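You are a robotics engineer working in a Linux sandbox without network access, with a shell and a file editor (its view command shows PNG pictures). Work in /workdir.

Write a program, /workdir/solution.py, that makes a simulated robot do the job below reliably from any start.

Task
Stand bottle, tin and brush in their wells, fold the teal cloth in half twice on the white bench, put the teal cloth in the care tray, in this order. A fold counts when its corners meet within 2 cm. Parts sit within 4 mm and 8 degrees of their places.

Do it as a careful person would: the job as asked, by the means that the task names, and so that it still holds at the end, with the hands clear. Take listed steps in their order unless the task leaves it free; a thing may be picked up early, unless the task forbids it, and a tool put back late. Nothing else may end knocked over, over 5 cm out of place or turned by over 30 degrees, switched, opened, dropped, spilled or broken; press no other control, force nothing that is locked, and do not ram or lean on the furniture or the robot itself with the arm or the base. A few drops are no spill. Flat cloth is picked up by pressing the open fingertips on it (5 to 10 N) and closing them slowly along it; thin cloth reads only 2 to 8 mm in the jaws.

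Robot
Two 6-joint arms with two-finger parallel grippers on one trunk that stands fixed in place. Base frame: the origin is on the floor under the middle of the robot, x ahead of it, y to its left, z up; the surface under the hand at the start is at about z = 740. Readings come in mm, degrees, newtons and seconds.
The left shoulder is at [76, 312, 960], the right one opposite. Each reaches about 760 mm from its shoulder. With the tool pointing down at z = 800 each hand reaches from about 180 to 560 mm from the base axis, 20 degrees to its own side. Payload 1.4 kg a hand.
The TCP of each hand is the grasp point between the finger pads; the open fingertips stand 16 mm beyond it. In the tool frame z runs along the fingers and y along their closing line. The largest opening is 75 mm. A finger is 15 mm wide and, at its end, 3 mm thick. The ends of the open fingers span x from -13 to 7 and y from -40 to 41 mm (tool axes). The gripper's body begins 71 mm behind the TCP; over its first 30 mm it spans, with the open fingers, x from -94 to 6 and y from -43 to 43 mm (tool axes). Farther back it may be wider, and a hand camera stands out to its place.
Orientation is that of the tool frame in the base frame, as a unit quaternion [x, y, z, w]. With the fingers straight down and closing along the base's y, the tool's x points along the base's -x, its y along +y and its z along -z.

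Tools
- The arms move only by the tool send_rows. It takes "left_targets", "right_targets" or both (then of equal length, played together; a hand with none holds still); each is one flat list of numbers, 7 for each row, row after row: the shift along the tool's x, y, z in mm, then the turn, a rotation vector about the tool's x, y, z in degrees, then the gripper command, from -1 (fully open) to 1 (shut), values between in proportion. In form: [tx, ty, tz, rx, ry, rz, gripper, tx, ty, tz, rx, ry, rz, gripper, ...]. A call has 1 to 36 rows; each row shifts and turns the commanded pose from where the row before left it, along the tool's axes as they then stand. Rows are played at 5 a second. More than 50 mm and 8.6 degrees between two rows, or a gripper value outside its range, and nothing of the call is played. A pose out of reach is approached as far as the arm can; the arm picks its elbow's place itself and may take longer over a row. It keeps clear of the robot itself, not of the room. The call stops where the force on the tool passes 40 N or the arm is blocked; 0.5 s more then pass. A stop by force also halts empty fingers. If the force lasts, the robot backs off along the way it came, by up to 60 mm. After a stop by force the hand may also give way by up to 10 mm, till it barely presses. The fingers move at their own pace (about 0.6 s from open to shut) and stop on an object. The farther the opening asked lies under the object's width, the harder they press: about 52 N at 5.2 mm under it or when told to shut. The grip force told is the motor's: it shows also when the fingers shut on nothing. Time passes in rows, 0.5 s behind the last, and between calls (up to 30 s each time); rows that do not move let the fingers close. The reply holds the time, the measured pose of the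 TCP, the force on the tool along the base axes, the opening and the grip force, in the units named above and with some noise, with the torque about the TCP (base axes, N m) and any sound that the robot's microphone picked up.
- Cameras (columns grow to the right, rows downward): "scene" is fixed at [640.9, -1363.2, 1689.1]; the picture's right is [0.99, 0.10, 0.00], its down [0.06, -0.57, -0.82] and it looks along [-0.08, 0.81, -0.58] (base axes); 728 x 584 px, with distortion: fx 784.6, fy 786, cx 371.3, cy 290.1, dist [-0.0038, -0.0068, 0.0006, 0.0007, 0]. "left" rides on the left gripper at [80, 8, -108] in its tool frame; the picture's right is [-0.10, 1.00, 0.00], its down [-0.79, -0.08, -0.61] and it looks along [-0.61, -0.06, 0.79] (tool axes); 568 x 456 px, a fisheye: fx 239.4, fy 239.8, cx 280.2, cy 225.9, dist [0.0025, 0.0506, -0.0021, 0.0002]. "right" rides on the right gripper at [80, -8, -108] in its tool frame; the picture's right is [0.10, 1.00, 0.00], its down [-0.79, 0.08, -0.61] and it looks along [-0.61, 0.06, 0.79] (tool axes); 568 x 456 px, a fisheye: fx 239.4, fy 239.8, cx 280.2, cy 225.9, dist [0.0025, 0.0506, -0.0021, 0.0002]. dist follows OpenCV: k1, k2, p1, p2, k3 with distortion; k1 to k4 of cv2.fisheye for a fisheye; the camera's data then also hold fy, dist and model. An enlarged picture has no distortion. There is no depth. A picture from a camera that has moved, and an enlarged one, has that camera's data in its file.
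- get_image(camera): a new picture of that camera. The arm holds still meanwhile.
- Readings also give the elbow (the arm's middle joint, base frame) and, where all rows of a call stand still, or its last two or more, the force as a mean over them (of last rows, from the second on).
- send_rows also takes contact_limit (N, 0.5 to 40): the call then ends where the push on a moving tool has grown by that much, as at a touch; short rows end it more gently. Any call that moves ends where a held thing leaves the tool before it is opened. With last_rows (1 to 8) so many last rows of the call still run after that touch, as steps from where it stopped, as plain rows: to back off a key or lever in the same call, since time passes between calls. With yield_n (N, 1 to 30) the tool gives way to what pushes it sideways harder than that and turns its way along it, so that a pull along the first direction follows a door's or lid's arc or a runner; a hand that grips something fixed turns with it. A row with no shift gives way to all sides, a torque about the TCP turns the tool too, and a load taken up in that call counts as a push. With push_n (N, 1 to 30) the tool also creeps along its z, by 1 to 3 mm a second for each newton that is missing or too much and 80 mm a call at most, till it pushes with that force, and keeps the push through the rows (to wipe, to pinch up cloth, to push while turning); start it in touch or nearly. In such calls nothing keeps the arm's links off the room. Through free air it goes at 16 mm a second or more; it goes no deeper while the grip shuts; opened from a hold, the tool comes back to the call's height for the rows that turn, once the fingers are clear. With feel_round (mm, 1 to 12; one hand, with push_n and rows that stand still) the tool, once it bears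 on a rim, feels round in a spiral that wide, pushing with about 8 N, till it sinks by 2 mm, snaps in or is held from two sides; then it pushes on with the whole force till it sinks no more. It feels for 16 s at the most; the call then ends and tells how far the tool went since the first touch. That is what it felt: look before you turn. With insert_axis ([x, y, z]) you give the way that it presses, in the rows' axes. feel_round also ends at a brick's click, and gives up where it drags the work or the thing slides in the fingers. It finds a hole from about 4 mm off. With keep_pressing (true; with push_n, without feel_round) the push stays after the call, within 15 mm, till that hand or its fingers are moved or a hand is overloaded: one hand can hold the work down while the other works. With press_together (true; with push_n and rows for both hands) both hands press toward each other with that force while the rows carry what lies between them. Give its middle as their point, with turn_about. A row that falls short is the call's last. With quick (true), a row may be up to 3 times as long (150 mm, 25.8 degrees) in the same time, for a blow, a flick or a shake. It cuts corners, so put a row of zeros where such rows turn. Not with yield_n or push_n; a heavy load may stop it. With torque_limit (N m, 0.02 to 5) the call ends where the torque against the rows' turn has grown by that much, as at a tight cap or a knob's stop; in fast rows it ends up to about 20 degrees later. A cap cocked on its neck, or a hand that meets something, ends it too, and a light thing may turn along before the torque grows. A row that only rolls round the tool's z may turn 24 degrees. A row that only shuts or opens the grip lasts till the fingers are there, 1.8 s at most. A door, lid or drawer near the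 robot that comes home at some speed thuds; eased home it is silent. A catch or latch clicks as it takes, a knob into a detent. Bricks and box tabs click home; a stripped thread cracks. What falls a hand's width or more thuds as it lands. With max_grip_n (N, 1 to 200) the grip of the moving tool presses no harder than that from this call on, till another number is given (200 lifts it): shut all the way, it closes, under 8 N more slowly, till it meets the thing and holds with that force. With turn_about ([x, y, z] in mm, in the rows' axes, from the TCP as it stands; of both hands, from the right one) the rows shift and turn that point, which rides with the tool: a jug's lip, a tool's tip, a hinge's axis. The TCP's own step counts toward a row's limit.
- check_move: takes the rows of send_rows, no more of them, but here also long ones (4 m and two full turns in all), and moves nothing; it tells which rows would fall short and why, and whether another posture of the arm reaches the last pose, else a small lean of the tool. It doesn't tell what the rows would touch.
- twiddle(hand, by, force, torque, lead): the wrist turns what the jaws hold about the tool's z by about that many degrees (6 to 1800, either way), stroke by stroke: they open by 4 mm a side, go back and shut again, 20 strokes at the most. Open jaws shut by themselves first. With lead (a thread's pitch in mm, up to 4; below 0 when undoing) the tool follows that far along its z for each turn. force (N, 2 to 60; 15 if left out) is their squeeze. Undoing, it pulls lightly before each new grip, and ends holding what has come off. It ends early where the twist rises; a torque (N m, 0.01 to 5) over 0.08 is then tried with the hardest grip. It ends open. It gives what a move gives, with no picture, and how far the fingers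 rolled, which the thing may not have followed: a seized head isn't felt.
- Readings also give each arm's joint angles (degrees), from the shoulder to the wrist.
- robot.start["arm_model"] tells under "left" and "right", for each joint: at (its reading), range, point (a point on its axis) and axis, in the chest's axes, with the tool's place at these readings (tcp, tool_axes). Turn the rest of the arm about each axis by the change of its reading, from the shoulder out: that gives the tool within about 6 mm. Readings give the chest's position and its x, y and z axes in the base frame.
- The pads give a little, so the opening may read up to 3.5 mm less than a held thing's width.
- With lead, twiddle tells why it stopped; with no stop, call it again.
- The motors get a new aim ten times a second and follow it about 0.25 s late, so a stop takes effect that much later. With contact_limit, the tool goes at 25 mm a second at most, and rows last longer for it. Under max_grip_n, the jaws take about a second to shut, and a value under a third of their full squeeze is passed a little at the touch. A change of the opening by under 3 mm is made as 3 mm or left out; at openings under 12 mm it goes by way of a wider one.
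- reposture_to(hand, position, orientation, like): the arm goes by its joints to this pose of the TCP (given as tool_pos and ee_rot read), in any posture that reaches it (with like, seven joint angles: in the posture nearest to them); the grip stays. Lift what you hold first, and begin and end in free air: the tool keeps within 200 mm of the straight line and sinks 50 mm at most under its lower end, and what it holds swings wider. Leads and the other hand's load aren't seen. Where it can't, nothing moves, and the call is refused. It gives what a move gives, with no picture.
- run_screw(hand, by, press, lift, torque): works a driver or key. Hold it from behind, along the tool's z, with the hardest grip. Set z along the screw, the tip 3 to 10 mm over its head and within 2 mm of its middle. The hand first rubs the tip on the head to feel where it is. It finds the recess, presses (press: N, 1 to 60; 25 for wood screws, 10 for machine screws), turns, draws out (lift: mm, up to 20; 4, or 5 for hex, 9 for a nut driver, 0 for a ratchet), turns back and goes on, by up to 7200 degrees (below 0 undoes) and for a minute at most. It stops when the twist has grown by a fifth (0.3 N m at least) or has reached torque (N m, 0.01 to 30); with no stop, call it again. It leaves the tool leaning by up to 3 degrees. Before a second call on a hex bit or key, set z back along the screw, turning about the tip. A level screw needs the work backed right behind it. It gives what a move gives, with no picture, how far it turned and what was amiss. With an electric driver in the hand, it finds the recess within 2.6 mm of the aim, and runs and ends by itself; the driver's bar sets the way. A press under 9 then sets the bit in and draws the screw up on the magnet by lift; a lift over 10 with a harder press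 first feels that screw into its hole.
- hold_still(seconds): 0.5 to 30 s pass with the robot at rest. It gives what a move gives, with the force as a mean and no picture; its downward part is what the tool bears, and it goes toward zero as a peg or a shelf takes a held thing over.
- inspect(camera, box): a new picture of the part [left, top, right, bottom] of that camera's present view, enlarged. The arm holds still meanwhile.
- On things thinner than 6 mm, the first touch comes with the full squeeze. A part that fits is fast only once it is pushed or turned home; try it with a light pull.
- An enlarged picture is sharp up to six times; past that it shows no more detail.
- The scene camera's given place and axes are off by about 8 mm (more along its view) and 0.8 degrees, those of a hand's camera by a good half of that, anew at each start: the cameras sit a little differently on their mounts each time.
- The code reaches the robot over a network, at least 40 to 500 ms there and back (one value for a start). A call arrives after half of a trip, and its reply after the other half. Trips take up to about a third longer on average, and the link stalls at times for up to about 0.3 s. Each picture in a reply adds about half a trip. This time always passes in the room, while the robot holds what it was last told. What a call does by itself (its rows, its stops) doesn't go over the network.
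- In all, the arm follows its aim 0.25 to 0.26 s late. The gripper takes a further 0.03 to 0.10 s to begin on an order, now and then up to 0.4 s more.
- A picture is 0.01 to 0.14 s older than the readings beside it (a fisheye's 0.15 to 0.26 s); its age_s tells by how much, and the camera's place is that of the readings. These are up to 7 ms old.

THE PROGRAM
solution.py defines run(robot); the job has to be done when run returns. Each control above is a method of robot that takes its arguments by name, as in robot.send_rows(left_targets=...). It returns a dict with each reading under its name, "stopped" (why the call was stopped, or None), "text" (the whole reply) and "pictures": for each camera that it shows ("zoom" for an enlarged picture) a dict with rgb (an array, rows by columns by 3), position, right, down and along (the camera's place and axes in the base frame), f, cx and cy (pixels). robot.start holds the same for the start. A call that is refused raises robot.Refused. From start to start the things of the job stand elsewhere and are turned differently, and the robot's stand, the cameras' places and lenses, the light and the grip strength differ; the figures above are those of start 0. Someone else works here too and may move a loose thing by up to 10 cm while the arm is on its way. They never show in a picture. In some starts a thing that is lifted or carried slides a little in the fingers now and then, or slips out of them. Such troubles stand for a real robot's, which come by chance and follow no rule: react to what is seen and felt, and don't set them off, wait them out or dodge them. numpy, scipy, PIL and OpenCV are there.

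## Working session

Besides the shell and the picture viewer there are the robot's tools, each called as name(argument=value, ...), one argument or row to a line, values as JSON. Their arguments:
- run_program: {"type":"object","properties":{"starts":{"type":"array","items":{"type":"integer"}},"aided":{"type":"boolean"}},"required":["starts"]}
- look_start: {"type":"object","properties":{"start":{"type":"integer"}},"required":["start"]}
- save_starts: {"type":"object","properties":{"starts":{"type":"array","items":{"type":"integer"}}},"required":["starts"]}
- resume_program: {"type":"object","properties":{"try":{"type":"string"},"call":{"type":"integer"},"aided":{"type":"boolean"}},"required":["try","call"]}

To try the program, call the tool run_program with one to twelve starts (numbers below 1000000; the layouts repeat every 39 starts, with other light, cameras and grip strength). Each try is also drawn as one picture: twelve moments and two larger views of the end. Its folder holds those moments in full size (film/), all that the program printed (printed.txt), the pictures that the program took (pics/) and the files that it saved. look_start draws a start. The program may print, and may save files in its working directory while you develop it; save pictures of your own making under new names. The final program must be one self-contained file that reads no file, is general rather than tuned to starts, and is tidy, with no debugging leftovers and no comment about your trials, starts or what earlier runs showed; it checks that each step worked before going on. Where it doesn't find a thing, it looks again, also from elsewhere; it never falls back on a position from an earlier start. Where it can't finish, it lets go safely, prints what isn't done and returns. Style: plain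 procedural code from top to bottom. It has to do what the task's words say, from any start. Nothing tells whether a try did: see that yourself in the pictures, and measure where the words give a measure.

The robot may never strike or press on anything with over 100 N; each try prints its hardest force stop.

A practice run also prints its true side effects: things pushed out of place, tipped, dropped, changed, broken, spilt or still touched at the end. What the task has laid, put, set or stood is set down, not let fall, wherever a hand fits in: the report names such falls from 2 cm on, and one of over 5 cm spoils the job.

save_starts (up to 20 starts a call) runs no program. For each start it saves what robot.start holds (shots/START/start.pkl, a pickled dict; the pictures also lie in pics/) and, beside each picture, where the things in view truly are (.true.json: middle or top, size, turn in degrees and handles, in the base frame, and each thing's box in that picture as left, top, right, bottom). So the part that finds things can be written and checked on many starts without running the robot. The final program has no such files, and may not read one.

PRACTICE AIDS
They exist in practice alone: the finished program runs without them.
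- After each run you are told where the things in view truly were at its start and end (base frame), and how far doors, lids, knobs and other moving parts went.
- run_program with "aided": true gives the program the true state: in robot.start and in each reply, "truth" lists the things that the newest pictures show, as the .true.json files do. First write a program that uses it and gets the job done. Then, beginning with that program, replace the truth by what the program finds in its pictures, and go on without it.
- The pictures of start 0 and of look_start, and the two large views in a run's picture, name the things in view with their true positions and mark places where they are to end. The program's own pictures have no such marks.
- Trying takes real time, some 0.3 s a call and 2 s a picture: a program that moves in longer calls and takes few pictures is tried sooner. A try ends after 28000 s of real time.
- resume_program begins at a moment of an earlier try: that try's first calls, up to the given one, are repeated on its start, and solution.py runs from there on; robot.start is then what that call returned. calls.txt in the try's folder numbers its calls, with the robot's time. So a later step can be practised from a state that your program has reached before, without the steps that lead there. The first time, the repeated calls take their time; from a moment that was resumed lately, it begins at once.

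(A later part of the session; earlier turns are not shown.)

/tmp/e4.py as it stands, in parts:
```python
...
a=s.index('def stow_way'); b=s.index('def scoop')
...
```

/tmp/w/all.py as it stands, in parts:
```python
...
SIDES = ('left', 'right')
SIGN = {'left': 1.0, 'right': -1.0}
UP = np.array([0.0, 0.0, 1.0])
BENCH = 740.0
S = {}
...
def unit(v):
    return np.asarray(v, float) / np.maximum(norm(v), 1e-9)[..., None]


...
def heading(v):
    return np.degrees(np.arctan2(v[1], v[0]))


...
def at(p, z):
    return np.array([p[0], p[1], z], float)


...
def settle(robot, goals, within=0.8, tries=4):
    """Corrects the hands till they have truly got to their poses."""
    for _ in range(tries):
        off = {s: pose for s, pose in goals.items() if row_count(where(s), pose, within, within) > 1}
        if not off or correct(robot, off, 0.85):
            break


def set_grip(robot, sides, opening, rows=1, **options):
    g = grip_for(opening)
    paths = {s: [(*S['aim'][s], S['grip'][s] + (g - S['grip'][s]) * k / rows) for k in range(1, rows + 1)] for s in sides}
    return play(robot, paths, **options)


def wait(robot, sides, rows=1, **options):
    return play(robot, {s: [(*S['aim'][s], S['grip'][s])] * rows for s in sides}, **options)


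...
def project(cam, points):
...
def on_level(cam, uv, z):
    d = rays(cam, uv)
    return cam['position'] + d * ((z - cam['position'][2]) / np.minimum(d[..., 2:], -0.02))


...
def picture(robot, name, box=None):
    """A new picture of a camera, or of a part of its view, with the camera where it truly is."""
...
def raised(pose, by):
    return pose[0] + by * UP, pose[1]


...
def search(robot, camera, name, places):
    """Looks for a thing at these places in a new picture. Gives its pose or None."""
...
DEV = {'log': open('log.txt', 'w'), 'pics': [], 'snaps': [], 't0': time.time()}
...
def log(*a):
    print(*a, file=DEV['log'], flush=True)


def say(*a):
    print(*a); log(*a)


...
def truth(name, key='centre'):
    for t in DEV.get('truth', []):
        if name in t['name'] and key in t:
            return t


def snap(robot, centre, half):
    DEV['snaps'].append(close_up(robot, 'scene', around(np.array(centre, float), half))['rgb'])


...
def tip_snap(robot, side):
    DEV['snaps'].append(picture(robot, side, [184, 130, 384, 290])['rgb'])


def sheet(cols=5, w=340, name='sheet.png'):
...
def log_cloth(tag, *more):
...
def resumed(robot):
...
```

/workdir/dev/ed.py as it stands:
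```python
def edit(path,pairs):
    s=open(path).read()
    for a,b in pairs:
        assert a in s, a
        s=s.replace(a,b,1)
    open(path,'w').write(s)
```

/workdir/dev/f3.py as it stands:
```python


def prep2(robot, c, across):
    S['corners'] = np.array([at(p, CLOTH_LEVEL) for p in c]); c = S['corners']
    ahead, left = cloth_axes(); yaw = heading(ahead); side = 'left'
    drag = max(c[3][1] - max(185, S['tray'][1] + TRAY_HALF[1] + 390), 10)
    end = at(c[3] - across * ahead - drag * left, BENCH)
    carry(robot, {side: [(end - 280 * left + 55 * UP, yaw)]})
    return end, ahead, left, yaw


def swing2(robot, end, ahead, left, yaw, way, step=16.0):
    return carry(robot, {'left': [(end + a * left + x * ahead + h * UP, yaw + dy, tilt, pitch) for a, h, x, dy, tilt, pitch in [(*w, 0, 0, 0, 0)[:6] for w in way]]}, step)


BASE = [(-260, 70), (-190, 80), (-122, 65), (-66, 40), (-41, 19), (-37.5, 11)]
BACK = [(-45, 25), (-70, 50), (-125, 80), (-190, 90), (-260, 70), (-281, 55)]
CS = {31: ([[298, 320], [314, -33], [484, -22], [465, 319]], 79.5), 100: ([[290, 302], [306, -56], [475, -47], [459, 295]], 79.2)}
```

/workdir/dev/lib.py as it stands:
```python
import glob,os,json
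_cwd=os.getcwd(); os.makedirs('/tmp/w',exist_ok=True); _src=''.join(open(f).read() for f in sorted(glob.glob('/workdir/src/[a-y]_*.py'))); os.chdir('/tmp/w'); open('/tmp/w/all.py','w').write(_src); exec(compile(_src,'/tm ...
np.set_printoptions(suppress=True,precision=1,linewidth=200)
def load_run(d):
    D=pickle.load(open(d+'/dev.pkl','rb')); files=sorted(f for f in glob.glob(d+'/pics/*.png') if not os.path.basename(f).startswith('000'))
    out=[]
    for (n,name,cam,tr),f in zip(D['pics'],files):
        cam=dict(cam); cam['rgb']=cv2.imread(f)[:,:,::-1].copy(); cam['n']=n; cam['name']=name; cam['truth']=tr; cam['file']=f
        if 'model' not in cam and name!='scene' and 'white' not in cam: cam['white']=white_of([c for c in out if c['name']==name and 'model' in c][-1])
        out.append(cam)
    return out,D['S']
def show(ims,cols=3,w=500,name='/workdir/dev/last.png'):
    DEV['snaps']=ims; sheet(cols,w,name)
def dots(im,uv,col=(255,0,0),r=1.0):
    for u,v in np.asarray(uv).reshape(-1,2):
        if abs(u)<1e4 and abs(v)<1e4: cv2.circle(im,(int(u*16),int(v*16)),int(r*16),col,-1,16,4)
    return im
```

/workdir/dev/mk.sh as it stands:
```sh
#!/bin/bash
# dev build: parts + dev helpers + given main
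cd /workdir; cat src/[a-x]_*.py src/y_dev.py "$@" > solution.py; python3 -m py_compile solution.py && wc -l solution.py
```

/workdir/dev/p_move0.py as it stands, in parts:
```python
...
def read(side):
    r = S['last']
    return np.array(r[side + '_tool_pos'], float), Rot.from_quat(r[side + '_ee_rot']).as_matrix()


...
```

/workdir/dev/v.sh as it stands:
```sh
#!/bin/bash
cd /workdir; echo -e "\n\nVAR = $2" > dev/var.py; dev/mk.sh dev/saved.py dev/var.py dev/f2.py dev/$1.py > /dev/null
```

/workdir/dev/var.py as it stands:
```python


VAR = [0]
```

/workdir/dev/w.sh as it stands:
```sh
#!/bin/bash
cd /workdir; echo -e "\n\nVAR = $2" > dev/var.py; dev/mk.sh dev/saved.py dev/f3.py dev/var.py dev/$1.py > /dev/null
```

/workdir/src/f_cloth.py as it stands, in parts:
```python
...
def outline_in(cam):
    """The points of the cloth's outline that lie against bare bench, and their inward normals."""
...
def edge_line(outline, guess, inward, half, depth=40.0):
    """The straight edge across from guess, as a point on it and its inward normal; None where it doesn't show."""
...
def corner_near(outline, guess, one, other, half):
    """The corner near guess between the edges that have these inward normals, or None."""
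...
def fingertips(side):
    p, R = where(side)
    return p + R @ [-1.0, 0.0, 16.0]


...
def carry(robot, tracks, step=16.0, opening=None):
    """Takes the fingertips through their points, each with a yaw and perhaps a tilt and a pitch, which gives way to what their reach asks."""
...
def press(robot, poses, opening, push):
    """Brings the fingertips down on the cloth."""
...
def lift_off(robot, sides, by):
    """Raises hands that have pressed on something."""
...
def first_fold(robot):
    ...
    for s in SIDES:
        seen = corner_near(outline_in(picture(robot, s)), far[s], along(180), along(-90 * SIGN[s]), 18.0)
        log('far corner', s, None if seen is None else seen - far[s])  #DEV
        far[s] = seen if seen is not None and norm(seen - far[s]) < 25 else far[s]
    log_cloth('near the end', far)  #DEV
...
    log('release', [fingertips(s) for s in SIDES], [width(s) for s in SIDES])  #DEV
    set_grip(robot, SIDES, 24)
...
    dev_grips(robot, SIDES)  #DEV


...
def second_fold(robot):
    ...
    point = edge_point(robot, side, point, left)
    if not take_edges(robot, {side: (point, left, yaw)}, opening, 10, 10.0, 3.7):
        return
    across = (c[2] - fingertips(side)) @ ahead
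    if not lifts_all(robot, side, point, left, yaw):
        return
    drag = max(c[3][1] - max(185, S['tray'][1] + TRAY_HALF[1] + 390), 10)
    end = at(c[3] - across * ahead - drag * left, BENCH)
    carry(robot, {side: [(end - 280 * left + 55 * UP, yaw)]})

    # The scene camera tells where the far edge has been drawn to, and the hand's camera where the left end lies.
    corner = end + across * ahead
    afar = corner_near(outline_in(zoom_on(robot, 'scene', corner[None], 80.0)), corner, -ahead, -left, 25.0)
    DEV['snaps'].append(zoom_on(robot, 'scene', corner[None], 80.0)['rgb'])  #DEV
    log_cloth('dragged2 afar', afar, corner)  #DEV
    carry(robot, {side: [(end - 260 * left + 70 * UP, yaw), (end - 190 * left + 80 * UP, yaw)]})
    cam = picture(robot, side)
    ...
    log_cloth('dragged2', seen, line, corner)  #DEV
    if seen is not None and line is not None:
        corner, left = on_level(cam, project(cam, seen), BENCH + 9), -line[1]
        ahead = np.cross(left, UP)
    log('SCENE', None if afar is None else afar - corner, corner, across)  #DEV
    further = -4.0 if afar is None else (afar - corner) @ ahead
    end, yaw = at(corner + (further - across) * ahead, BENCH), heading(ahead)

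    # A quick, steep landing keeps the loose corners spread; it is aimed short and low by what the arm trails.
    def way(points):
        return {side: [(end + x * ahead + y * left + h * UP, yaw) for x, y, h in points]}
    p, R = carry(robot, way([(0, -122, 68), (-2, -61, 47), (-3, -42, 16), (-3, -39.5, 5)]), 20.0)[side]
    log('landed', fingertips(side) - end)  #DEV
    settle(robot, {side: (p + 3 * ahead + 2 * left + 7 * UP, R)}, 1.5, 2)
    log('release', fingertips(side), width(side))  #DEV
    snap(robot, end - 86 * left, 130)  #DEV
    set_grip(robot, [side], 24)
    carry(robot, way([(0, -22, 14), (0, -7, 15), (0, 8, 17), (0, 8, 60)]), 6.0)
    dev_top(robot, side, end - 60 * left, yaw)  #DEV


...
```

View /workdir/runs/056_start22/sheet.png

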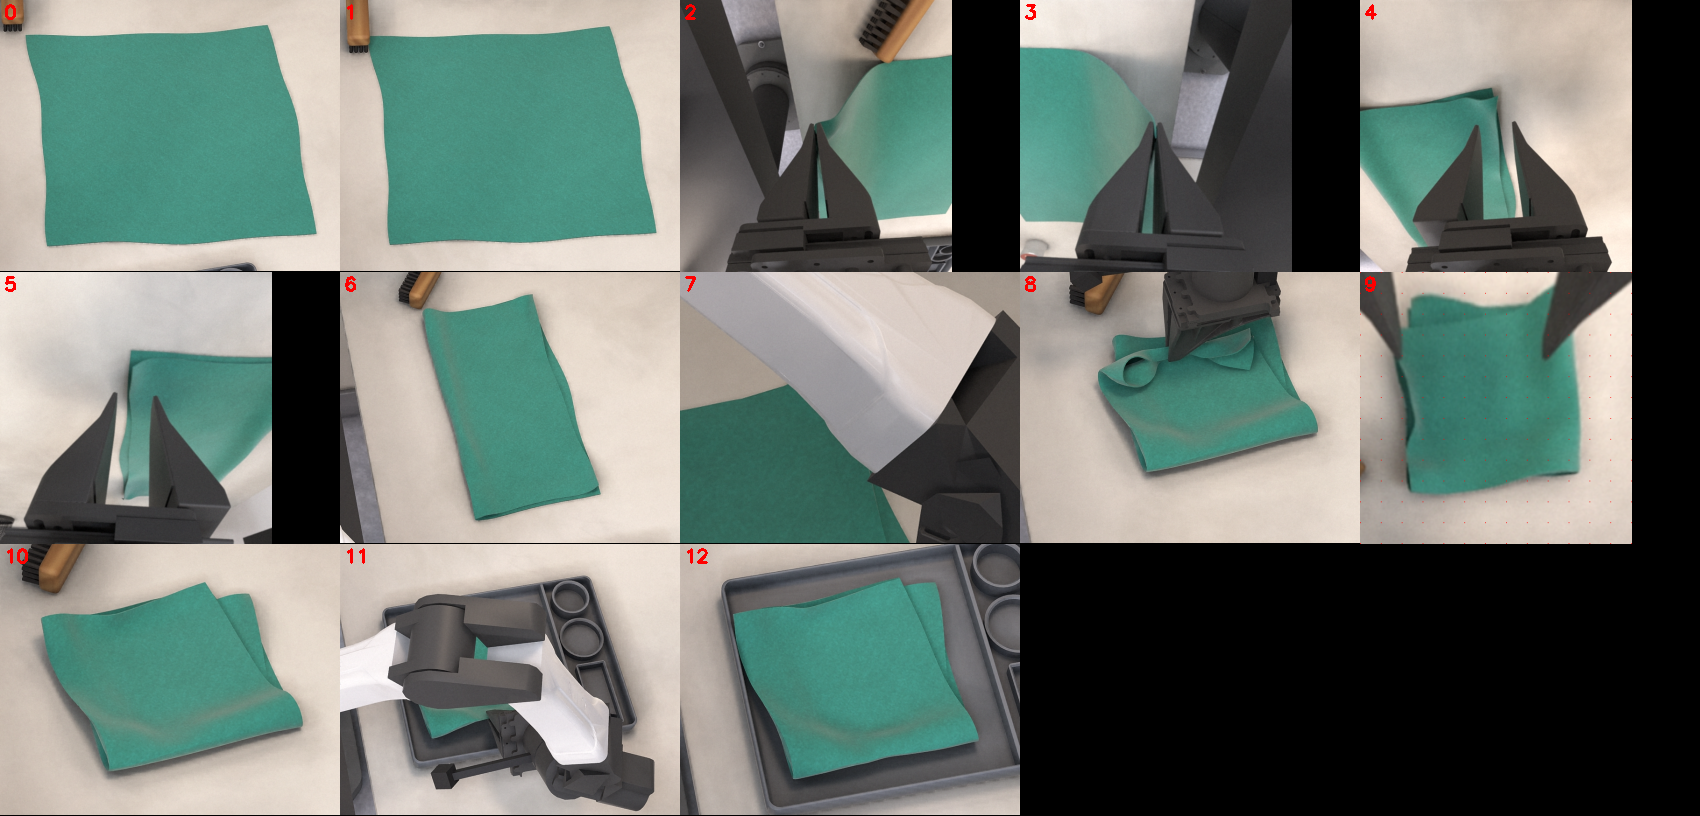

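```bash
cd /workdir && cat dev/a48.py; python3 - <<'E'
import cv2,glob,numpy as np,re
ims=[]
for d in sorted(glob.glob('runs/056_start*'),key=lambda d:(int(d.split('start')[1])%39,int(d.split('start')[1]))):
    L=open(d+'/log.txt').read().split('\n')
    i=next(k for k,l in enumerate(L) if l.startswith('dragged2 afar'))
    n=int(re.search(r'#(\d+)',L[i-1]).group(1))
    fs=sorted(glob.glob(d+'/pics/*zoom*.png')+glob.glob(d+'/pics/*zoom*.jpg'))
    print(d,n,len(fs),fs[:1], L[i][:150], L[i+1][:100])
E
```

```text
exec(open('/workdir/dev/lib.py').read())
import sys,re
ims=[]
for d in sorted(sum([glob.glob(f'/workdir/runs/{r}_start*') for r in sys.argv[2:]],[])):
    L=open(d+'/log.txt').read().split('\n')
    i=next((k for k,l in enumerate(L) if l.startswith('dragged2')),None)
    if i is None: continue
    pics,_=load_run(d); byn={c['n']:c for c in pics}
    def pic(k,step,name):
        while not (' picture '+name) in L[k]: k+=step
        return byn[int(re.search(r'#(\d+)',L[k]).group(1))]
    r=next(k for k in range(i,len(L)) if L[k].startswith('release'))
    lift=[k for k in range(i) if L[k].startswith('LIFT')]
    opts={'r':lambda:pic(r,1,'scene'),'s':lambda:pic(i,1,'scene'),'h':lambda:pic(i,-1,'left'),'l':lambda:pic(lift[-1],-1,'scene'),'g':lambda:pic(i,-1,'left zoom')}
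    for o in sys.argv[1]:
        im=opts[o]()['rgb'].copy(); cv2.putText(im,d.split('/')[-1].replace('start',''),(60,40),0,1.3,(255,255,0),3); ims.append(im)
show(ims,6 if len(sys.argv[1])!=1 else 4,300 if len(sys.argv[1])!=1 else 440)
runs/056_start9 108 23 ['runs/056_start9/pics/004_zoom.png'] dragged2 afar None [463.1 321.1 740. ]    TRUE [[464, 316, 754], [448, 48, 821], [467, 13, 788], [462, 320, 741]] top 821.0 open 0.45 d03 1
runs/056_start48 107 23 ['runs/056_start48/pics/004_zoom.png'] dragged2 afar None [467.1 314.6 740. ]    TRUE [[468, 311, 751], [459, 26, 818], [455, 4, 780], [460, 316, 741]] top 820.0 open 0.45 d03 14
runs/056_start87 107 22 ['runs/056_start87/pics/004_zoom.png'] dragged2 afar [461.8 324.2 741.5] [463.2 324.9 740. ]    TRUE [[464, 318, 753], [460, 38, 822], [464, 14, 782], [460, 322, 741]] top 822.0 open 0.45 d03 1
runs/056_start22 121 22 ['runs/056_start22/pics/005_zoom.png'] dragged2 afar [441.8 272.6 741.5] [470.3 252.  740. ]    TRUE [[469, 273, 748], [475, -48, 803], [464, -55, 783], [463, 277, 741]] top 817.0 open 0.48 d03
runs/056_start61 95 21 ['runs/056_start61/pics/004_zoom.png'] dragged2 afar [453.8 286.2 741.5] [454.5 286.3 740. ]    TRUE [[457, 281, 752], [455, 13, 818], [468, -14, 778], [453, 285, 741]] top 818.0 open 0.44 d03 
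runs/056_start100 95 21 ['runs/056_start100/pics/004_zoom.png'] dragged2 afar None [461.4 276.8 740. ]    TRUE [[462, 280, 751], [456, -13, 826], [455, -37, 787], [457, 284, 741]] top 826.0 open 0.46 d03
runs/056_start31 95 23 ['runs/056_start31/pics/004_zoom.png'] dragged2 afar [463.8 312.4 741.5] [464.5 312.2 740. ]    TRUE [[464, 309, 756], [453, 31, 821], [458, -3, 784], [464, 311, 741]] top 821.0 open 0.45 d03 1
runs/056_start70 95 21 ['runs/056_start70/pics/004_zoom.png'] dragged2 afar None [460.2 328.5 740. ]    TRUE [[460, 323, 755], [456, 35, 818], [451, 14, 779], [460, 326, 741]] top 818.0 open 0.45 d03 1
runs/056_start109 96 22 ['runs/056_start109/pics/004_zoom.png'] dragged2 afar [462.1 312.5 741.5] [462.9 314.4 740. ]    TRUE [[464, 307, 754], [453, 23, 822], [456, 2, 781], [462, 309, 741]] top 822.0 open 0.45 d03 13
runs/056_start35 109 22 ['runs/056_start35/pics/004_zoom.png'] dragged2 afar [463.5 287.7 741.5] [465.4 275.3 740. ]    TRUE [[466, 283, 754], [459, -2, 822], [473, -31, 783], [461, 288, 741]] top 822.0 open 0.47 d03 
runs/056_start74 107 22 ['runs/056_start74/pics/004_zoom.png'] dragged2 afar None [465.7 279.9 740. ]    TRUE [[463, 281, 756], [450, 6, 828], [466, -26, 791], [465, 286, 741]] top 828.0 open 0.46 d03 1
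runs/056_start113 109 22 ['runs/056_start113/pics/004_zoom.png'] dragged2 afar None [465.1 274.3 740. ]    TRUE [[465, 286, 754], [479, -26, 813], [474, -40, 785], [462, 290, 741]] top 820.0 open 0.47 d03
```

```bash
cd /workdir && cat > dev/a50.py <<'E'
exec(open('/workdir/dev/lib.py').read())
import sys,re
ims=[]
for d in sorted(sum([glob.glob(f'/workdir/runs/{r}_start*') for r in sys.argv[2:]],[]),key=lambda d:(int(d.split('start')[1])%39,int(d.split('start')[1]))):
    L=open(d+'/log.txt').read().split('\n')
    pics,_=load_run(d); byn={c['n']:c for c in pics}
    def pic(k,step,name):
        while not (' picture '+name) in L[k]: k+=step
        return byn[int(re.search(r'#(\d+)',L[k]).group(1))]
    i=next((k for k,l in enumerate(L) if l.startswith('dragged2 afar')),None)
    j=next((k for k,l in enumerate(L) if l.startswith('dragged2') and k>i),None)
    r=next(k for k in range(i,len(L)) if L[k].startswith('release'))
    opts={'a':lambda:pic(i,-1,'scene'),'h':lambda:pic(j,-1,'left'),'r':lambda:pic(r,1,'scene')}
    for o in sys.argv[1]:
        im=opts[o]()['rgb'].copy(); cv2.putText(im,d.split('/')[-1].replace('start',''),(60,40),0,1.3,(255,255,0),3); ims.append(im)
show(ims,6 if len(sys.argv[1])!=1 else 4,300 if len(sys.argv[1])!=1 else 440)
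E
python3 dev/a50.py ar 056
```

```text
(no output)
```

View /workdir/dev/last.png

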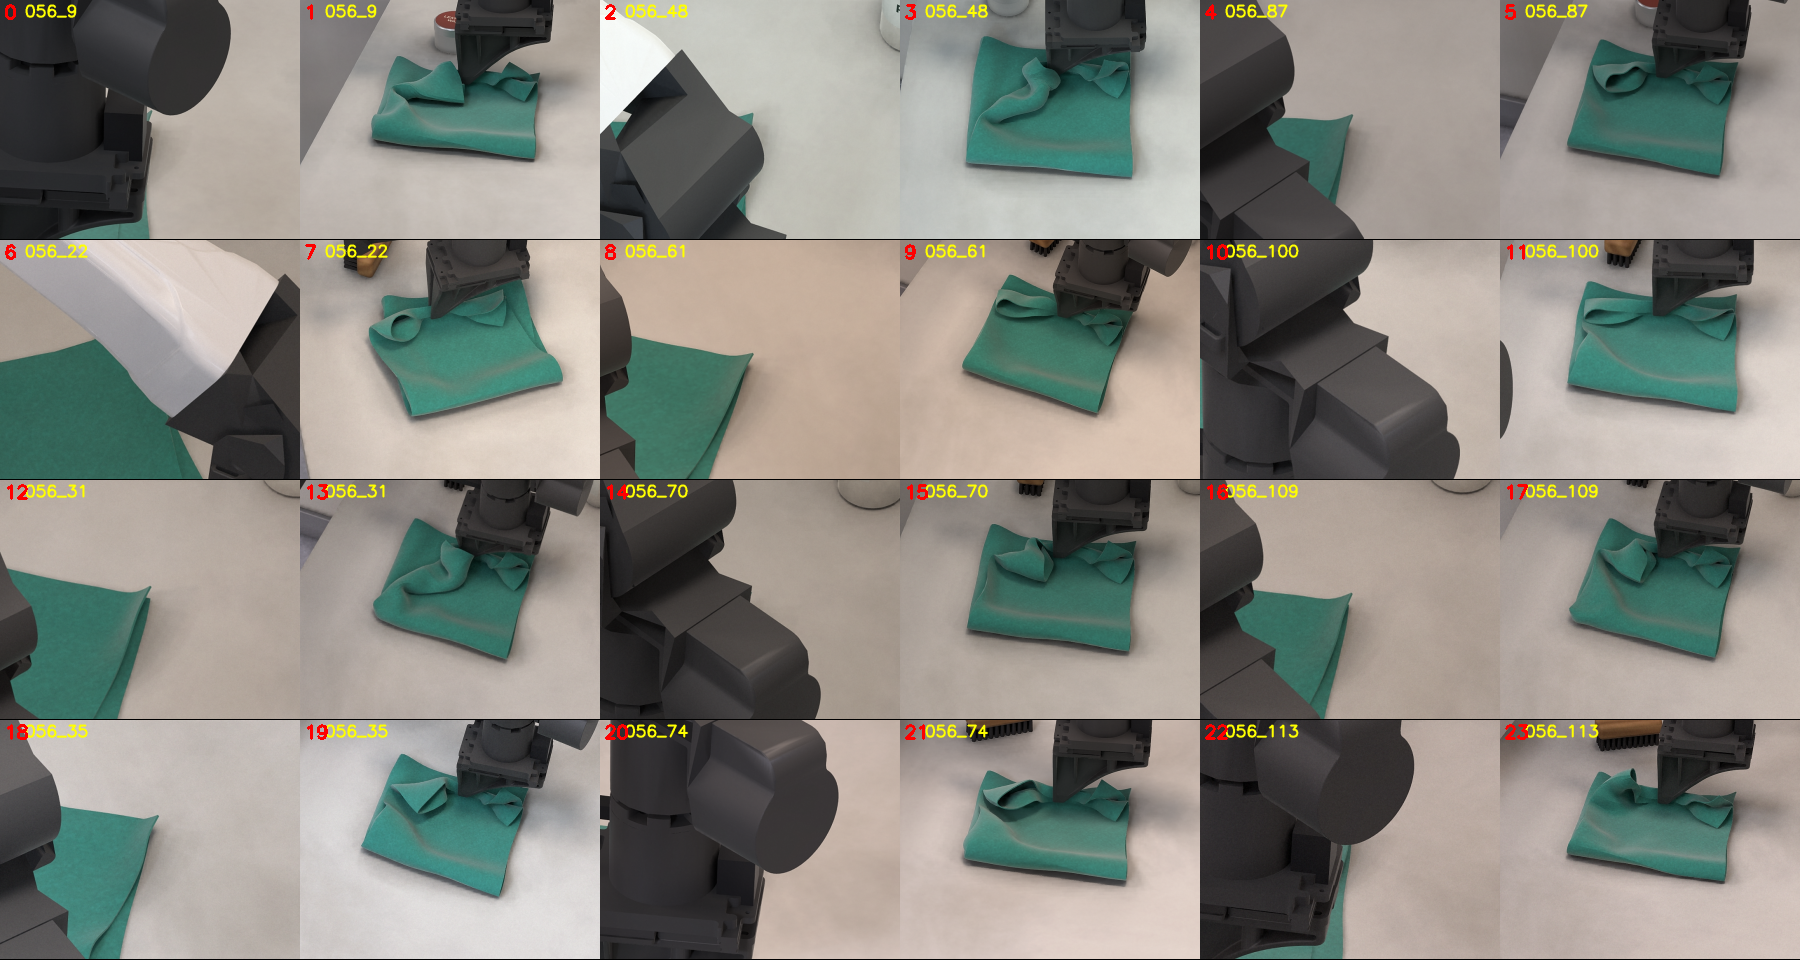

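```bash
cd /workdir && cat > dev/a51.py <<'E'
import glob,re,sys,ast,numpy as np
np.set_printoptions(suppress=True,precision=1,linewidth=220)
def true(l): return np.array(ast.literal_eval(l.split('TRUE')[1].split('top')[0].strip()),float)
vecs=lambda s:[np.array(a.replace(',',' ').split(),float) for a in re.findall(r'\[([-\d. ,]+)\]',s)]
for d in sorted(sum([glob.glob(f'/workdir/runs/{r}_start*') for r in sys.argv[1:]],[]),key=lambda d:(int(d.split('start')[1])%39,int(d.split('start')[1]))):
    L=open(d+'/log.txt').read().replace('np.float64','').split('\n')
    s=next((k for k,l in enumerate(L) if l.startswith('SCENE')),None)
    if s is None: continue
    i=[k for k in range(s) if L[k].startswith('dragged2')][-1]
    pred=vecs(L[i])[-1]; hand=vecs(L[s])[-1]; t=true(L[i+1])
    j=next(k for k in range(i,len(L)) if L[k].startswith('measured')); e=true(L[j+1])
    r=next(k for k in range(i,len(L)) if L[k].startswith('release')); rel=vecs(L[r])[0]
    print(d.split('/')[-1].replace('start','').ljust(8),'pred-c3',(pred-t[3])[:2],'hand-c3',(hand-t[3])[:2],'moved',(e[3]-t[3])[:2],'rel-c3',rel-e[3],'c0',e[0]-e[3],'c1',e[1]-e[3],'c2',e[2]-e[3])
E
python3 dev/a51.py 056
```

```text
056_9    pred-c3 [1.1 1.1] hand-c3 [5.7 1.1] moved [0. 1.] rel-c3 [-71.7 -45.3  10.8] c0 [ 7. -4.  0.] c1 [-2.  1.  1.] c2 [ 2. -6. 15.]
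056_48   pred-c3 [ 7.1 -1.4] hand-c3 [10.2 -3.3] moved [0. 0.] rel-c3 [-70.1 -48.9   9.9] c0 [10. -4.  1.] c1 [6. 0. 1.] c2 [ 7. -9.  8.]
056_87   pred-c3 [3.2 2.9] hand-c3 [ 7.5 -0.7] moved [0. 0.] rel-c3 [-72.3 -48.1  10.9] c0 [ 7. -3.  1.] c1 [-12.  -1.   2.] c2 [  3. -10.  23.]
056_22   pred-c3 [  7.3 -25. ] hand-c3 [ 8.8 -3.9] moved [ 2. -3.] rel-c3 [-99.  -46.3  10.3] c0 [ 8. -4.  3.] c1 [-27.  13.   0.] c2 [-29.  10.  11.]
056_61   pred-c3 [1.5 1.3] hand-c3 [ 8.3 -1.7] moved [0. 0.] rel-c3 [-66.8 -49.3  11.5] c0 [ 7. -2.  0.] c1 [-12.   0.   3.] c2 [ 1. -9. 25.]
056_100  pred-c3 [ 4.4 -7.2] hand-c3 [ 8.1 -2.9] moved [0. 0.] rel-c3 [-71.1 -47.9  10.6] c0 [ 8. -3.  1.] c1 [4. 1. 1.] c2 [ 7. -6.  6.]
056_31   pred-c3 [0.5 1.2] hand-c3 [6.6 1.9] moved [-1.  0.] rel-c3 [-76.1 -44.9  10.2] c0 [ 7. -3.  1.] c1 [-1.  7.  1.] c2 [ 4. -1. 12.]
056_70   pred-c3 [0.2 2.5] hand-c3 [7.3 2.4] moved [0. 1.] rel-c3 [-72.1 -45.8  10.6] c0 [ 7. -2.  0.] c1 [2. 4. 2.] c2 [ 7. -4. 14.]
056_109  pred-c3 [0.9 5.4] hand-c3 [8.5 2.7] moved [-1.  0.] rel-c3 [-74.9 -43.9  10. ] c0 [ 7. -1.  1.] c1 [-13.   2.   3.] c2 [ 1. -9. 24.]
056_35   pred-c3 [  4.4 -12.7] hand-c3 [10.9  0.5] moved [0. 0.] rel-c3 [-59.9 -47.1  12.6] c0 [ 8. -4.  0.] c1 [2. 3. 6.] c2 [ 8. -8. 20.]
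056_74   pred-c3 [ 0.7 -6.1] hand-c3 [4.2 1. ] moved [-1.  0.] rel-c3 [-67.7 -42.7  11.2] c0 [ 6. -4.  1.] c1 [-1.  4.  1.] c2 [ 2. -5. 17.]
056_113  pred-c3 [  2.1 -15.7] hand-c3 [8.3 1. ] moved [0. 0.] rel-c3 [-68.6 -47.2  10.4] c0 [ 7. -3.  1.] c1 [ 7. -4.  3.] c2 [  9. -11.  14.]
```

View /workdir/runs/056_start87/sheet.png

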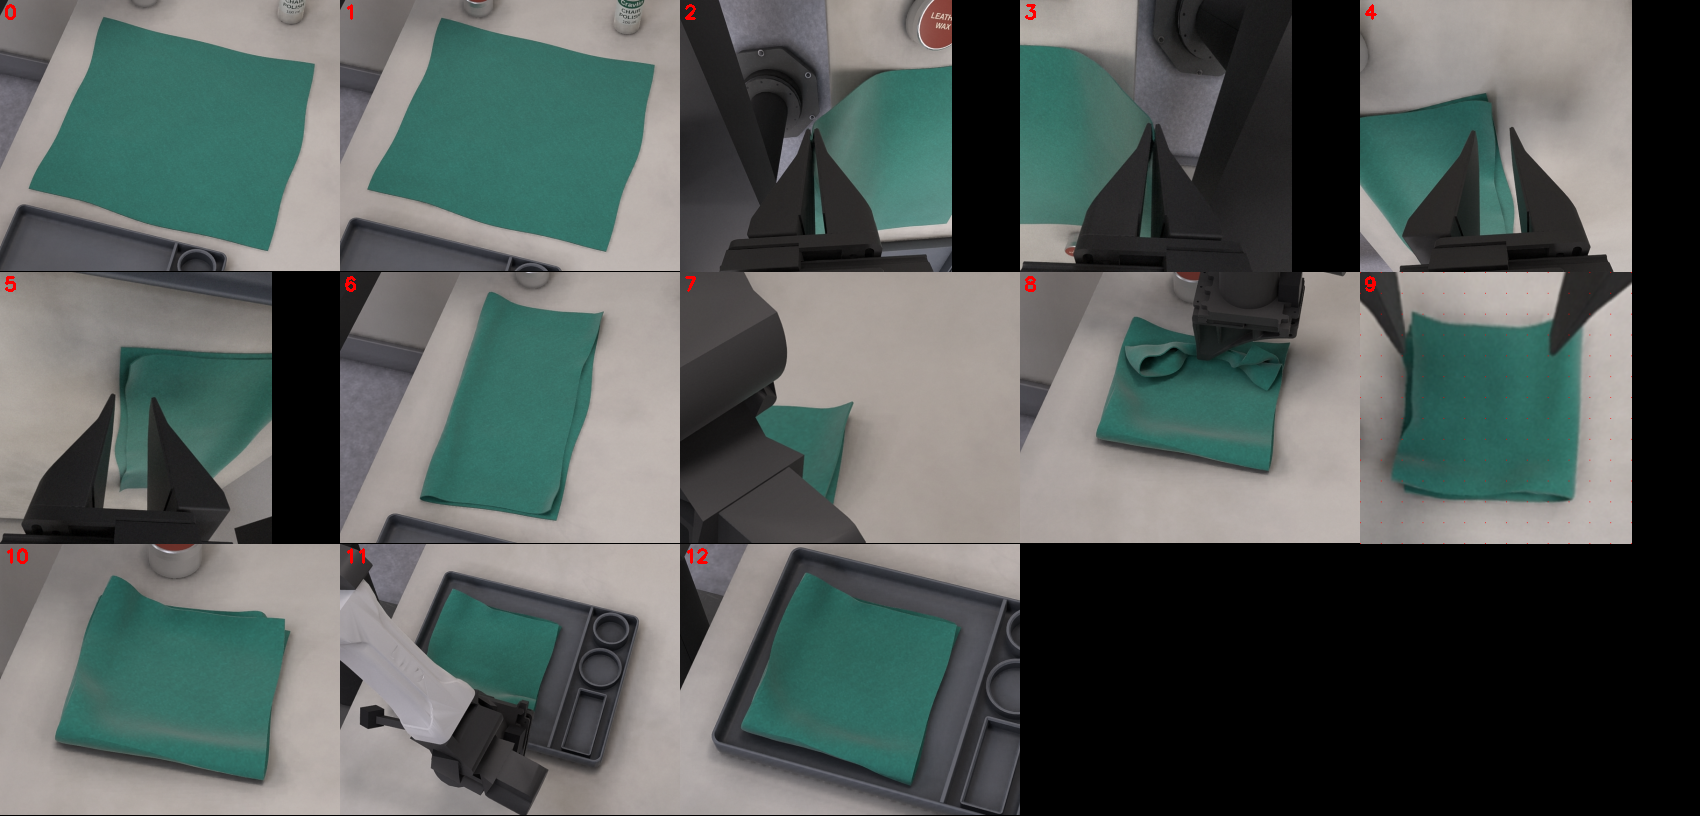

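```bash
cd /workdir && python3 dev/save.py 056; grep -n -A14 "^near the end" runs/056_start87/log.txt | cut -c1-220; grep -n -B1 -A12 "^landed" runs/056_start87/log.txt | cut -c1-200;  grep -n -A14 "^near the end" runs/056_start61/log.txt | cut -c1-220; cat dev/save.py
```

```text
124:near the end {'left': array([463.4, 334.2, 741.5]), 'right': array([477.9, -10.9, 741.5])}
125-   TRUE [[399, 326, 787], [408, -6, 791], [478, -10, 741], [463, 333, 741]] top 807.0 open 0.53 d03 79 d12 86 d01 332 d23 343 d02 348 d13 347
126-  #79 t124.5 l n4 p[430.  320.2 767.4] d[ 0.1 -1.1  2.8] dR[-0.4  0.1 -0.5] F[-1.6 -0.1  0.7] w2.7 g8.3  
127-  #79 t124.5 r n4 p[449.   -6.7 769.4] d[ 0.2 -0.7  4.8] dR[0.2 0.1 0. ] F[-6.9 -4.4  0.7] w2.7 g9.5  
128-  #80 t125.7 l n1 p[432.6 320.5 765.6] d[ 2.9 -1.7  3.5] dR[-0.8 -0.5 -0.5] F[-0.6  0.6  1.1] w2.7 g8.6  
129-  #80 t125.7 r n1 p[449.8  -6.6 765.2] d[ 1.2 -1.2  4.6] dR[0.4 0.2 0. ] F[-10.2  -6.9   1.3] w2.7 g9.6  
130-  #81 t126.8 l n1 p[430.2 321.  764.5] d[ 2.8 -1.8  3.4] dR[-0.8 -0.4 -0.3] F[-1.3  1.1  0.8] w2.7 g8.1  
131-release [array([430.3, 320. , 748.5]), array([449.3,  -4.4, 749.8])] [2.7, 2.7]
132-  #82 t128.1 l n1 p[429.7 320.9 764.4] d[ 2.3 -1.9  3.2] dR[-0.7 -0.2 -0.4] F[-0.9 -0.2  0.6] w23.7 g0.0  
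133-  #82 t128.1 r n1 p[450.3  -5.4 763.7] d[1.7 0.  3.1] dR[0.5 0.3 0. ] F[ 0.4  0.9 -0.2] w23.7 g0.1  
134-  #83 t132.1 l n15 p[465.9 322.2 808.8] d[ 0.1 -0.5 -2.2] dR[-0.3  0.5 -0.1] F[-0.8  0.2 -1.4] w23.7 g0.2  
135-  #83 t132.1 r n15 p[478.2  -9.6 808.6] d[-1.8 -1.1 -3. ] dR[-0.   0.9 -0. ] F[-0.8 -0.1 -1.3] w23.7 g0.1  
136-  #84 picture left zoom
137-  #85 picture right zoom
138-  #86 t137.6 l n16 p[ 321.   302.1 1000.5] d[1.  2.2 0.5] dR[-0.5 -0.1 -0.5] F[-2.9 -1.5 -1.4] w23.7 g0.1  
175-  #110 t173.7 l n11 p[388.9 274.6 768.9] d[4.7 3.  8.1] dR[ 0.8 -1.3 -0.2] F[ 0.6 -0.4  2.1] w4.5 g53.5  
176:landed [  6.6 -36.3  12.9]
177-  #111 t174.8 l n1 p[386.2 275.2 766.5] d[3.6 4.3 6.4] dR[ 1.4 -1.2 -0.1] F[-2.4 -0.3  0. ] w4.5 g53.7  
178-  #112 t175.9 l n1 p[386.7 273.9 767.9] d[3.4 4.1 6.6] dR[ 1.  -1.1 -0.2] F[-2.   0.8  0. ] w4.5 g53.8  
179-release [387.7 273.9 751.9] 4.5
180-  #113 picture scene zoom
181-  #114 t177.9 l n1 p[386.6 273.9 767.9] d[3.3 4.1 6.6] dR[ 1.1 -1.  -0.1] F[-1.6 -0.2  0.8] w23.4 g0.0  
182-  #115 t182.5 l n18 p[382.4 319.8 818.3] d[0.9 0.8 2.4] dR[ 0.4 -0.6  0.4] F[ 0.4  0.1 -1. ] w23.4 g0.0  
183-  #116 t184.5 l n1 p[382.4 319.9 820.4] d[0.9 0.9 4.5] dR[ 0.4 -0.6 -0.1] F[-0.4 -0.4 -0.8] w74.7 g0.3  
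184-  #117 t186.6 l n6 p[381.2 249.8 867.6] d[ 1.5 -0.6  1.6] dR[ 0.2 -0.3 -0.2] F[-1.8  1.7 -1.4] w74.7 g0.0  
185-  #118 t187.7 l n1 p[381.5 249.6 867.6] d[ 1.8 -0.8  1.6] dR[ 0.2 -0.4 -0.2] F[ 0.6  0.5 -1.3] w74.7 g0.1  
186-  #119 picture left 
187-  #120 t190.5 l n6 p[ 321.6  301.5 1004.9] d[1.8 1.5 5.1] dR[ 0.4 -1.1  0.2] F[ 2.8 -1.6  1.3] w74.7 g0.1  
188-  #121 picture scene 
105:near the end {'left': array([457.5, 296.6, 741.5]), 'right': array([475.8, -49. , 741.5])}
106-   TRUE [[393, 288, 789], [401, -46, 791], [476, -48, 741], [456, 296, 741]] top 807.0 open 0.54 d03 80 d12 90 d01 334 d23 345 d02 350 d13 350
107-  #63 t107.2 l n4 p[423.4 280.6 769. ] d[-0.7 -1.4  4.5] dR[-0.3 -0.3 -0.3] F[-6.9  1.5  1.3] w2.7 g7.5  
108-  #63 t107.2 r n4 p[446.6 -42.4 769.9] d[0.2 0.  5.4] dR[0.1 0.2 0.1] F[-6.1 -3.6  0.2] w2.7 g7.6  
109-  #64 t108.5 l n1 p[424.1 282.2 765.6] d[-0.7 -1.   5. ] dR[-0.4 -0.4 -0.3] F[-1.2 -1.   0.8] w2.7 g7.4  
110-  #64 t108.5 r n1 p[447.5 -41.8 767.4] d[1.2 0.7 7.5] dR[0.2 0.2 0.1] F[-0.3  0.6  0.5] w2.7 g7.7  
111-  #65 t109.8 r n1 p[447.  -42.3 764.6] d[1.6 0.7 7.2] dR[0.3 0.1 0.2] F[ 4.8  5.2 -1.1] w2.7 g8.0  
112-release [array([424.2, 281.1, 749.7]), array([447. , -41.3, 748.6])] [2.7, 2.7]
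113-  #66 t111.2 l n1 p[424.1 282.6 765.7] d[-0.7 -0.6  5.1] dR[-0.4 -0.4 -0.2] F[-2.   0.1  0.2] w23.7 g0.1  
114-  #66 t111.2 r n1 p[446.2 -42.8 762.7] d[0.8 0.2 5.3] dR[0.2 0.2 0.2] F[-2.4 -1.3 -0.1] w23.7 g0.0  
115-  #67 t115.1 l n14 p[459.4 283.3 809.9] d[-0.8 -0.5 -1.1] dR[-0.2  0.2  0. ] F[-2.  -0.8 -1.5] w23.7 g0.0  
116-  #67 t115.1 r n14 p[477.6 -45.5 811.3] d[ 0.  -1.4 -0.4] dR[-0.5  0.5 -0. ] F[ 9.7  5.3 -0.6] w23.7 g0.1  
117-  #68 picture left zoom
118-  #69 picture right zoom
119-  #70 t120.7 l n15 p[ 321.9  299.4 1002.3] d[ 2.  -0.6  2.3] dR[-0.4 -0.  -0.3] F[ 1.8 -0.7  0.1] w23.7 g0.0  
import sys,glob,pickle,base64
out={}
for d in glob.glob(f'/workdir/runs/{sys.argv[1]}_start*'):
    try: S=pickle.load(open(d+'/dev.pkl','rb'))['S']
    except Exception as e: print(d,e); continue
    out[int(d.split('start')[1])]={k:S[k] for k in ('errors','tray','scene_error','things','corners','seated','work','bench_edge') if k in S}
open('/workdir/dev/saved.py','w').write("\n\nimport base64\nSAVED = pickle.loads(base64.b64decode(%r))\n"%base64.b64encode(pickle.dumps(out)))
```

```bash
cd /workdir && cat > dev/m35.py <<'E'


def run(robot):
    n = resumed(robot)
    far = {87: {'left': np.array([463.4, 334.2, 740]), 'right': np.array([477.9, -10.9, 740])}}[n]
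    left = unit(far['left'] - far['right']); ahead = np.cross(left, UP)
    def look(tag):
        for s in SIDES: tip_snap(robot, s)
        snap(robot, far['right'] - 15 * ahead, 45)
        c = np.array(truth('cloth')['own_corners']); say(tag, S['last']['t'], c[0] - c[3], c[1] - c[2], c[3], c[2])
    def way(points, inset):
        return {s: [(far[s] + a * ahead - SIGN[s] * inset * left + h * UP, heading(ahead) - 90 * SIGN[s]) for a, h in points] for s in SIDES}
    try:
        look('start')
        for a, inset, opening, push, rows in VAR:
            set_grip(robot, SIDES, opening)
            settle(robot, carry(robot, way([(a, 40), (a, 20)], inset)), 1.5, 2)
            carry(robot, way([(a, 5)], inset), 5.0)
            wait(robot, SIDES, rows, push_n=push)
            say('tips', [fingertips(s) - far[s] for s in SIDES])
            look('pressed')
            lift_off(robot, SIDES, 55)
            look((a, inset, opening, push, rows))
    finally:
        sheet(6, 300)
E
dev/w.sh m35 "[(-22,10,24,3,3),(-22,10,24,8,10),(-30,22,14,8,10)]"
```

```text
(no output)
```

resume_program(
  try="056_start87",
  call=83,
  aided=true,
)

```text
start 87: the program ran to its end; ended at 186 s after 49 calls; force stops 0; side effects: none; picture: runs/057_start87/film.png
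truly, at the start (base frame, mm): polish bottle middle [583.0, 402.0, 797.0], turned 16.0 degrees; wax tin middle [348.0, 379.0, 756.0], turned -12.0 degrees; upholstery brush middle [430.0, 552.0, 758.0], turned 23.0 degrees; teal cloth middle [472.0, 139.0, 741.0], its own corners [[297.0, 318.0, 741.0], [297.0, -25.0, 741.0], [638.0, -33.0, 741.0], [639.0, 311.0, 741.0]], 100% lying open; white bench top [595.0, 135.0, 740.0], turned -90.0 degrees; care tray top [411.0, -175.0, 744.0], turned -90.0 degrees; care tray middle [445.0, -175.0, 752.0], turned -90.0 degrees
truly, at the end (base frame, mm): polish bottle middle [583.0, 402.0, 797.0], turned 16.0 degrees; wax tin middle [348.0, 379.0, 756.0], turned -12.0 degrees; teal cloth middle [395.0, 154.0, 743.0], its own corners [[465.0, 330.0, 749.0], [485.0, -4.0, 751.0], [490.0, -8.0, 741.0], [459.0, 334.0, 741.0]], 53% lying open; white bench top [595.0, 135.0, 740.0], turned -90.0 degrees; care tray top [411.0, -175.0, 744.0], turned -90.0 degrees; care tray middle [445.0, -175.0, 752.0], turned -90.0 degrees
start 132.1 [ 4. -4. 11.] [-9.  4. 15.] [459. 334. 741.] [490.  -8. 741.]
tips [array([-17.8, -12.4,   3.5]), array([-19.6,  10.5,   6.8])]
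pressed 144.2 [ 7. -4.  0.] [-5.  4.  9.] [459. 334. 741.] [490.  -8. 741.]
(-22, 10, 24, 3, 3) 149.2 [ 6. -4.  8.] [-8.  4. 14.] [459. 334. 741.] [490.  -8. 741.]
tips [array([-18.7, -10.8,   1.8]), array([-19.4,  13.9,   2.3])]
pressed 159.4 [ 7. -4.  1.] [-2.  5.  1.] [459. 334. 740.] [490.  -8. 741.]
(-22, 10, 24, 8, 10) 165.8 [ 6. -4.  8.] [-5.  4. 10.] [459. 334. 741.] [490.  -8. 741.]
tips [array([-24.1, -23.6,   2.2]), array([-29.3,  27.5,   2.5])]
pressed 177.6 [ 6. -4.  6.] [-5.  4.  9.] [459. 334. 741.] [490.  -8. 741.]
(-30, 22, 14, 8, 10) 184.1 [ 6. -4.  8.] [-5.  4. 10.] [459. 334. 741.] [490.  -8. 741.]
```

```bash
cd /workdir && python3 - <<'E'
import sys,re
sys.path.insert(0,'dev')
from ed import edit
s=open('src/f_cloth.py').read()
a=s.index("    carry(robot, {side: [(end - 280 * left + 55 * UP, yaw)]})")
b=s.index("    # A quick, steep landing")
s=s[:a]+'''    carry(robot, {side: [(end + y * left + h * UP, yaw) for y, h in ((-280, 55), (-260, 70), (-190, 80))]})

    # The hand's camera tells where the left end has been drawn to.
    cam, corner = picture(robot, side), end + across * ahead
    seen, line = corner_near(outline_in(cam), corner, -ahead, -left, 30.0), edge_line(outline_in(cam), end, -left, 70.0)
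    log_cloth('dragged2', seen, line, corner)  #DEV
    if seen is not None and line is not None:
        corner, left = on_level(cam, project(cam, seen), BENCH + 9) - 6.5 * ahead, -line[1]
        ahead = np.cross(left, UP)
    log('SCENE', corner, across)  #DEV
    end, yaw = at(corner - across * ahead, BENCH), heading(ahead)

'''+s[b:]
open('src/f_cloth.py','w').write(s)
edit('src/f_cloth.py',[
("way([(0, -122, 68), (-2, -61, 47), (-3, -42, 16), (-3, -39.5, 5)])","way([(0, -119, 68), (-2, -58, 47), (-3, -39, 16), (-3, -36.5, 5)])"),
("way([(0, -22, 14), (0, -7, 15), (0, 8, 17), (0, 8, 60)])","way([(0, -19, 14), (0, -4, 15), (0, 11, 17), (0, 11, 60)])"),
("""    carry(robot, way([(2, 10), (2, 55)], False), 6.0)
""","""
    # The fingers stroke the tails out and press the creases of the pinch flat.
    carry(robot, way([(2, 10), (2, 32)], False), 6.0)
    log_cloth('stroked')  #DEV
    press(robot, {s: raised(pose, -30) for s, pose in carry(robot, way([(-21, 32)], False)).items()}, 24, 8)
    lift_off(robot, SIDES, 55)
"""),
])
E
dev/v.sh m28 "[0]"; sed -n '/^def first_fold/,/^def smooth/p' src/f_cloth.py | tail -75
```

```text
    for s in SIDES:
        seen = corner_near(outline_in(picture(robot, s)), far[s], along(180), along(-90 * SIGN[s]), 18.0)
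        log('far corner', s, None if seen is None else seen - far[s])  #DEV
        far[s] = seen if seen is not None and norm(seen - far[s]) < 25 else far[s]
    log_cloth('near the end', far)  #DEV
    settle(robot, carry(robot, way([(-8, 16), (0, 8.5)])), 1.5, 2)
    log('release', [fingertips(s) for s in SIDES], [width(s) for s in SIDES])  #DEV
    set_grip(robot, SIDES, 24)

    # The fingers stroke the tails out and press the creases of the pinch flat.
    carry(robot, way([(2, 10), (2, 32)], False), 6.0)
    log_cloth('stroked')  #DEV
    press(robot, {s: raised(pose, -30) for s, pose in carry(robot, way([(-21, 32)], False)).items()}, 24, 8)
    lift_off(robot, SIDES, 55)
    dev_grips(robot, SIDES)  #DEV


def lifts_all(robot, side, point, inward, yaw):
    """Lifts a pinched edge, and lays it back if a layer stays behind. Gives whether all came along."""
    tips = at(fingertips(side), BENCH)
    lift_off(robot, [side], 45)
    carry(robot, {side: [(tips + 30 * inward + 60 * UP, yaw)]})
    rim = cloth_rim(close_up(robot, 'scene', around(point + 40 * inward + 20 * UP, 100)))[0] - point
    behind = rim[np.abs(rim @ np.cross(inward, UP)) < 15] @ inward
    log('LIFT', round(np.min(behind, initial=99)), round(plies(side), 1))  #DEV
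    if np.min(behind, initial=99) > 30:
        return True
    carry(robot, {side: [(tips + 5 * inward + 35 * UP, yaw), (tips - 4 * inward + 9 * UP, yaw)]})
    set_grip(robot, [side], 24)
    carry(robot, {side: [(at(point, BENCH + height) - 12 * inward, yaw) for height in (9, 55)]}, 6.0)
    return False


def second_fold(robot):
    """Lays the right end of the folded cloth on its left end."""
    side, across, opening = 'left', 82.0, 46.0
    ahead, left = cloth_axes()
    yaw, c = heading(ahead), S['corners']
    point = c[2] - across * ahead
    if not hover(robot, {side: (point, left, yaw)}, opening):
        return
    point = edge_point(robot, side, point, left)
    if not take_edges(robot, {side: (point, left, yaw)}, opening, 10, 10.0, 3.7):
        return
    across = (c[2] - fingertips(side)) @ ahead
    if not lifts_all(robot, side, point, left, yaw):
        return
    drag = max(c[3][1] - max(185, S['tray'][1] + TRAY_HALF[1] + 390), 10)
    end = at(c[3] - across * ahead - drag * left, BENCH)
    carry(robot, {side: [(end + y * left + h * UP, yaw) for y, h in ((-280, 55), (-260, 70), (-190, 80))]})

    # The hand's camera tells where the left end has been drawn to.
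    cam, corner = picture(robot, side), end + across * ahead
    seen, line = corner_near(outline_in(cam), corner, -ahead, -left, 30.0), edge_line(outline_in(cam), end, -left, 70.0)
    log_cloth('dragged2', seen, line, corner)  #DEV
    if seen is not None and line is not None:
        corner, left = on_level(cam, project(cam, seen), BENCH + 9) - 6.5 * ahead, -line[1]
        ahead = np.cross(left, UP)
    log('SCENE', corner, across)  #DEV
    end, yaw = at(corner - across * ahead, BENCH), heading(ahead)

    # A quick, steep landing keeps the loose corners spread; it is aimed short and low by what the arm trails.
    def way(points):
        return {side: [(end + x * ahead + y * left + h * UP, yaw) for x, y, h in points]}
    p, R = carry(robot, way([(0, -119, 68), (-2, -58, 47), (-3, -39, 16), (-3, -36.5, 5)]), 20.0)[side]
    log('landed', fingertips(side) - end)  #DEV
    settle(robot, {side: (p + 3 * ahead + 2 * left + 7 * UP, R)}, 1.5, 2)
    log('release', fingertips(side), width(side))  #DEV
    snap(robot, end - 86 * left, 130)  #DEV
    set_grip(robot, [side], 24)
    carry(robot, way([(0, -19, 14), (0, -4, 15), (0, 11, 17), (0, 11, 60)]), 6.0)
    dev_top(robot, side, end - 60 * left, yaw)  #DEV


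def smooth(robot):
```

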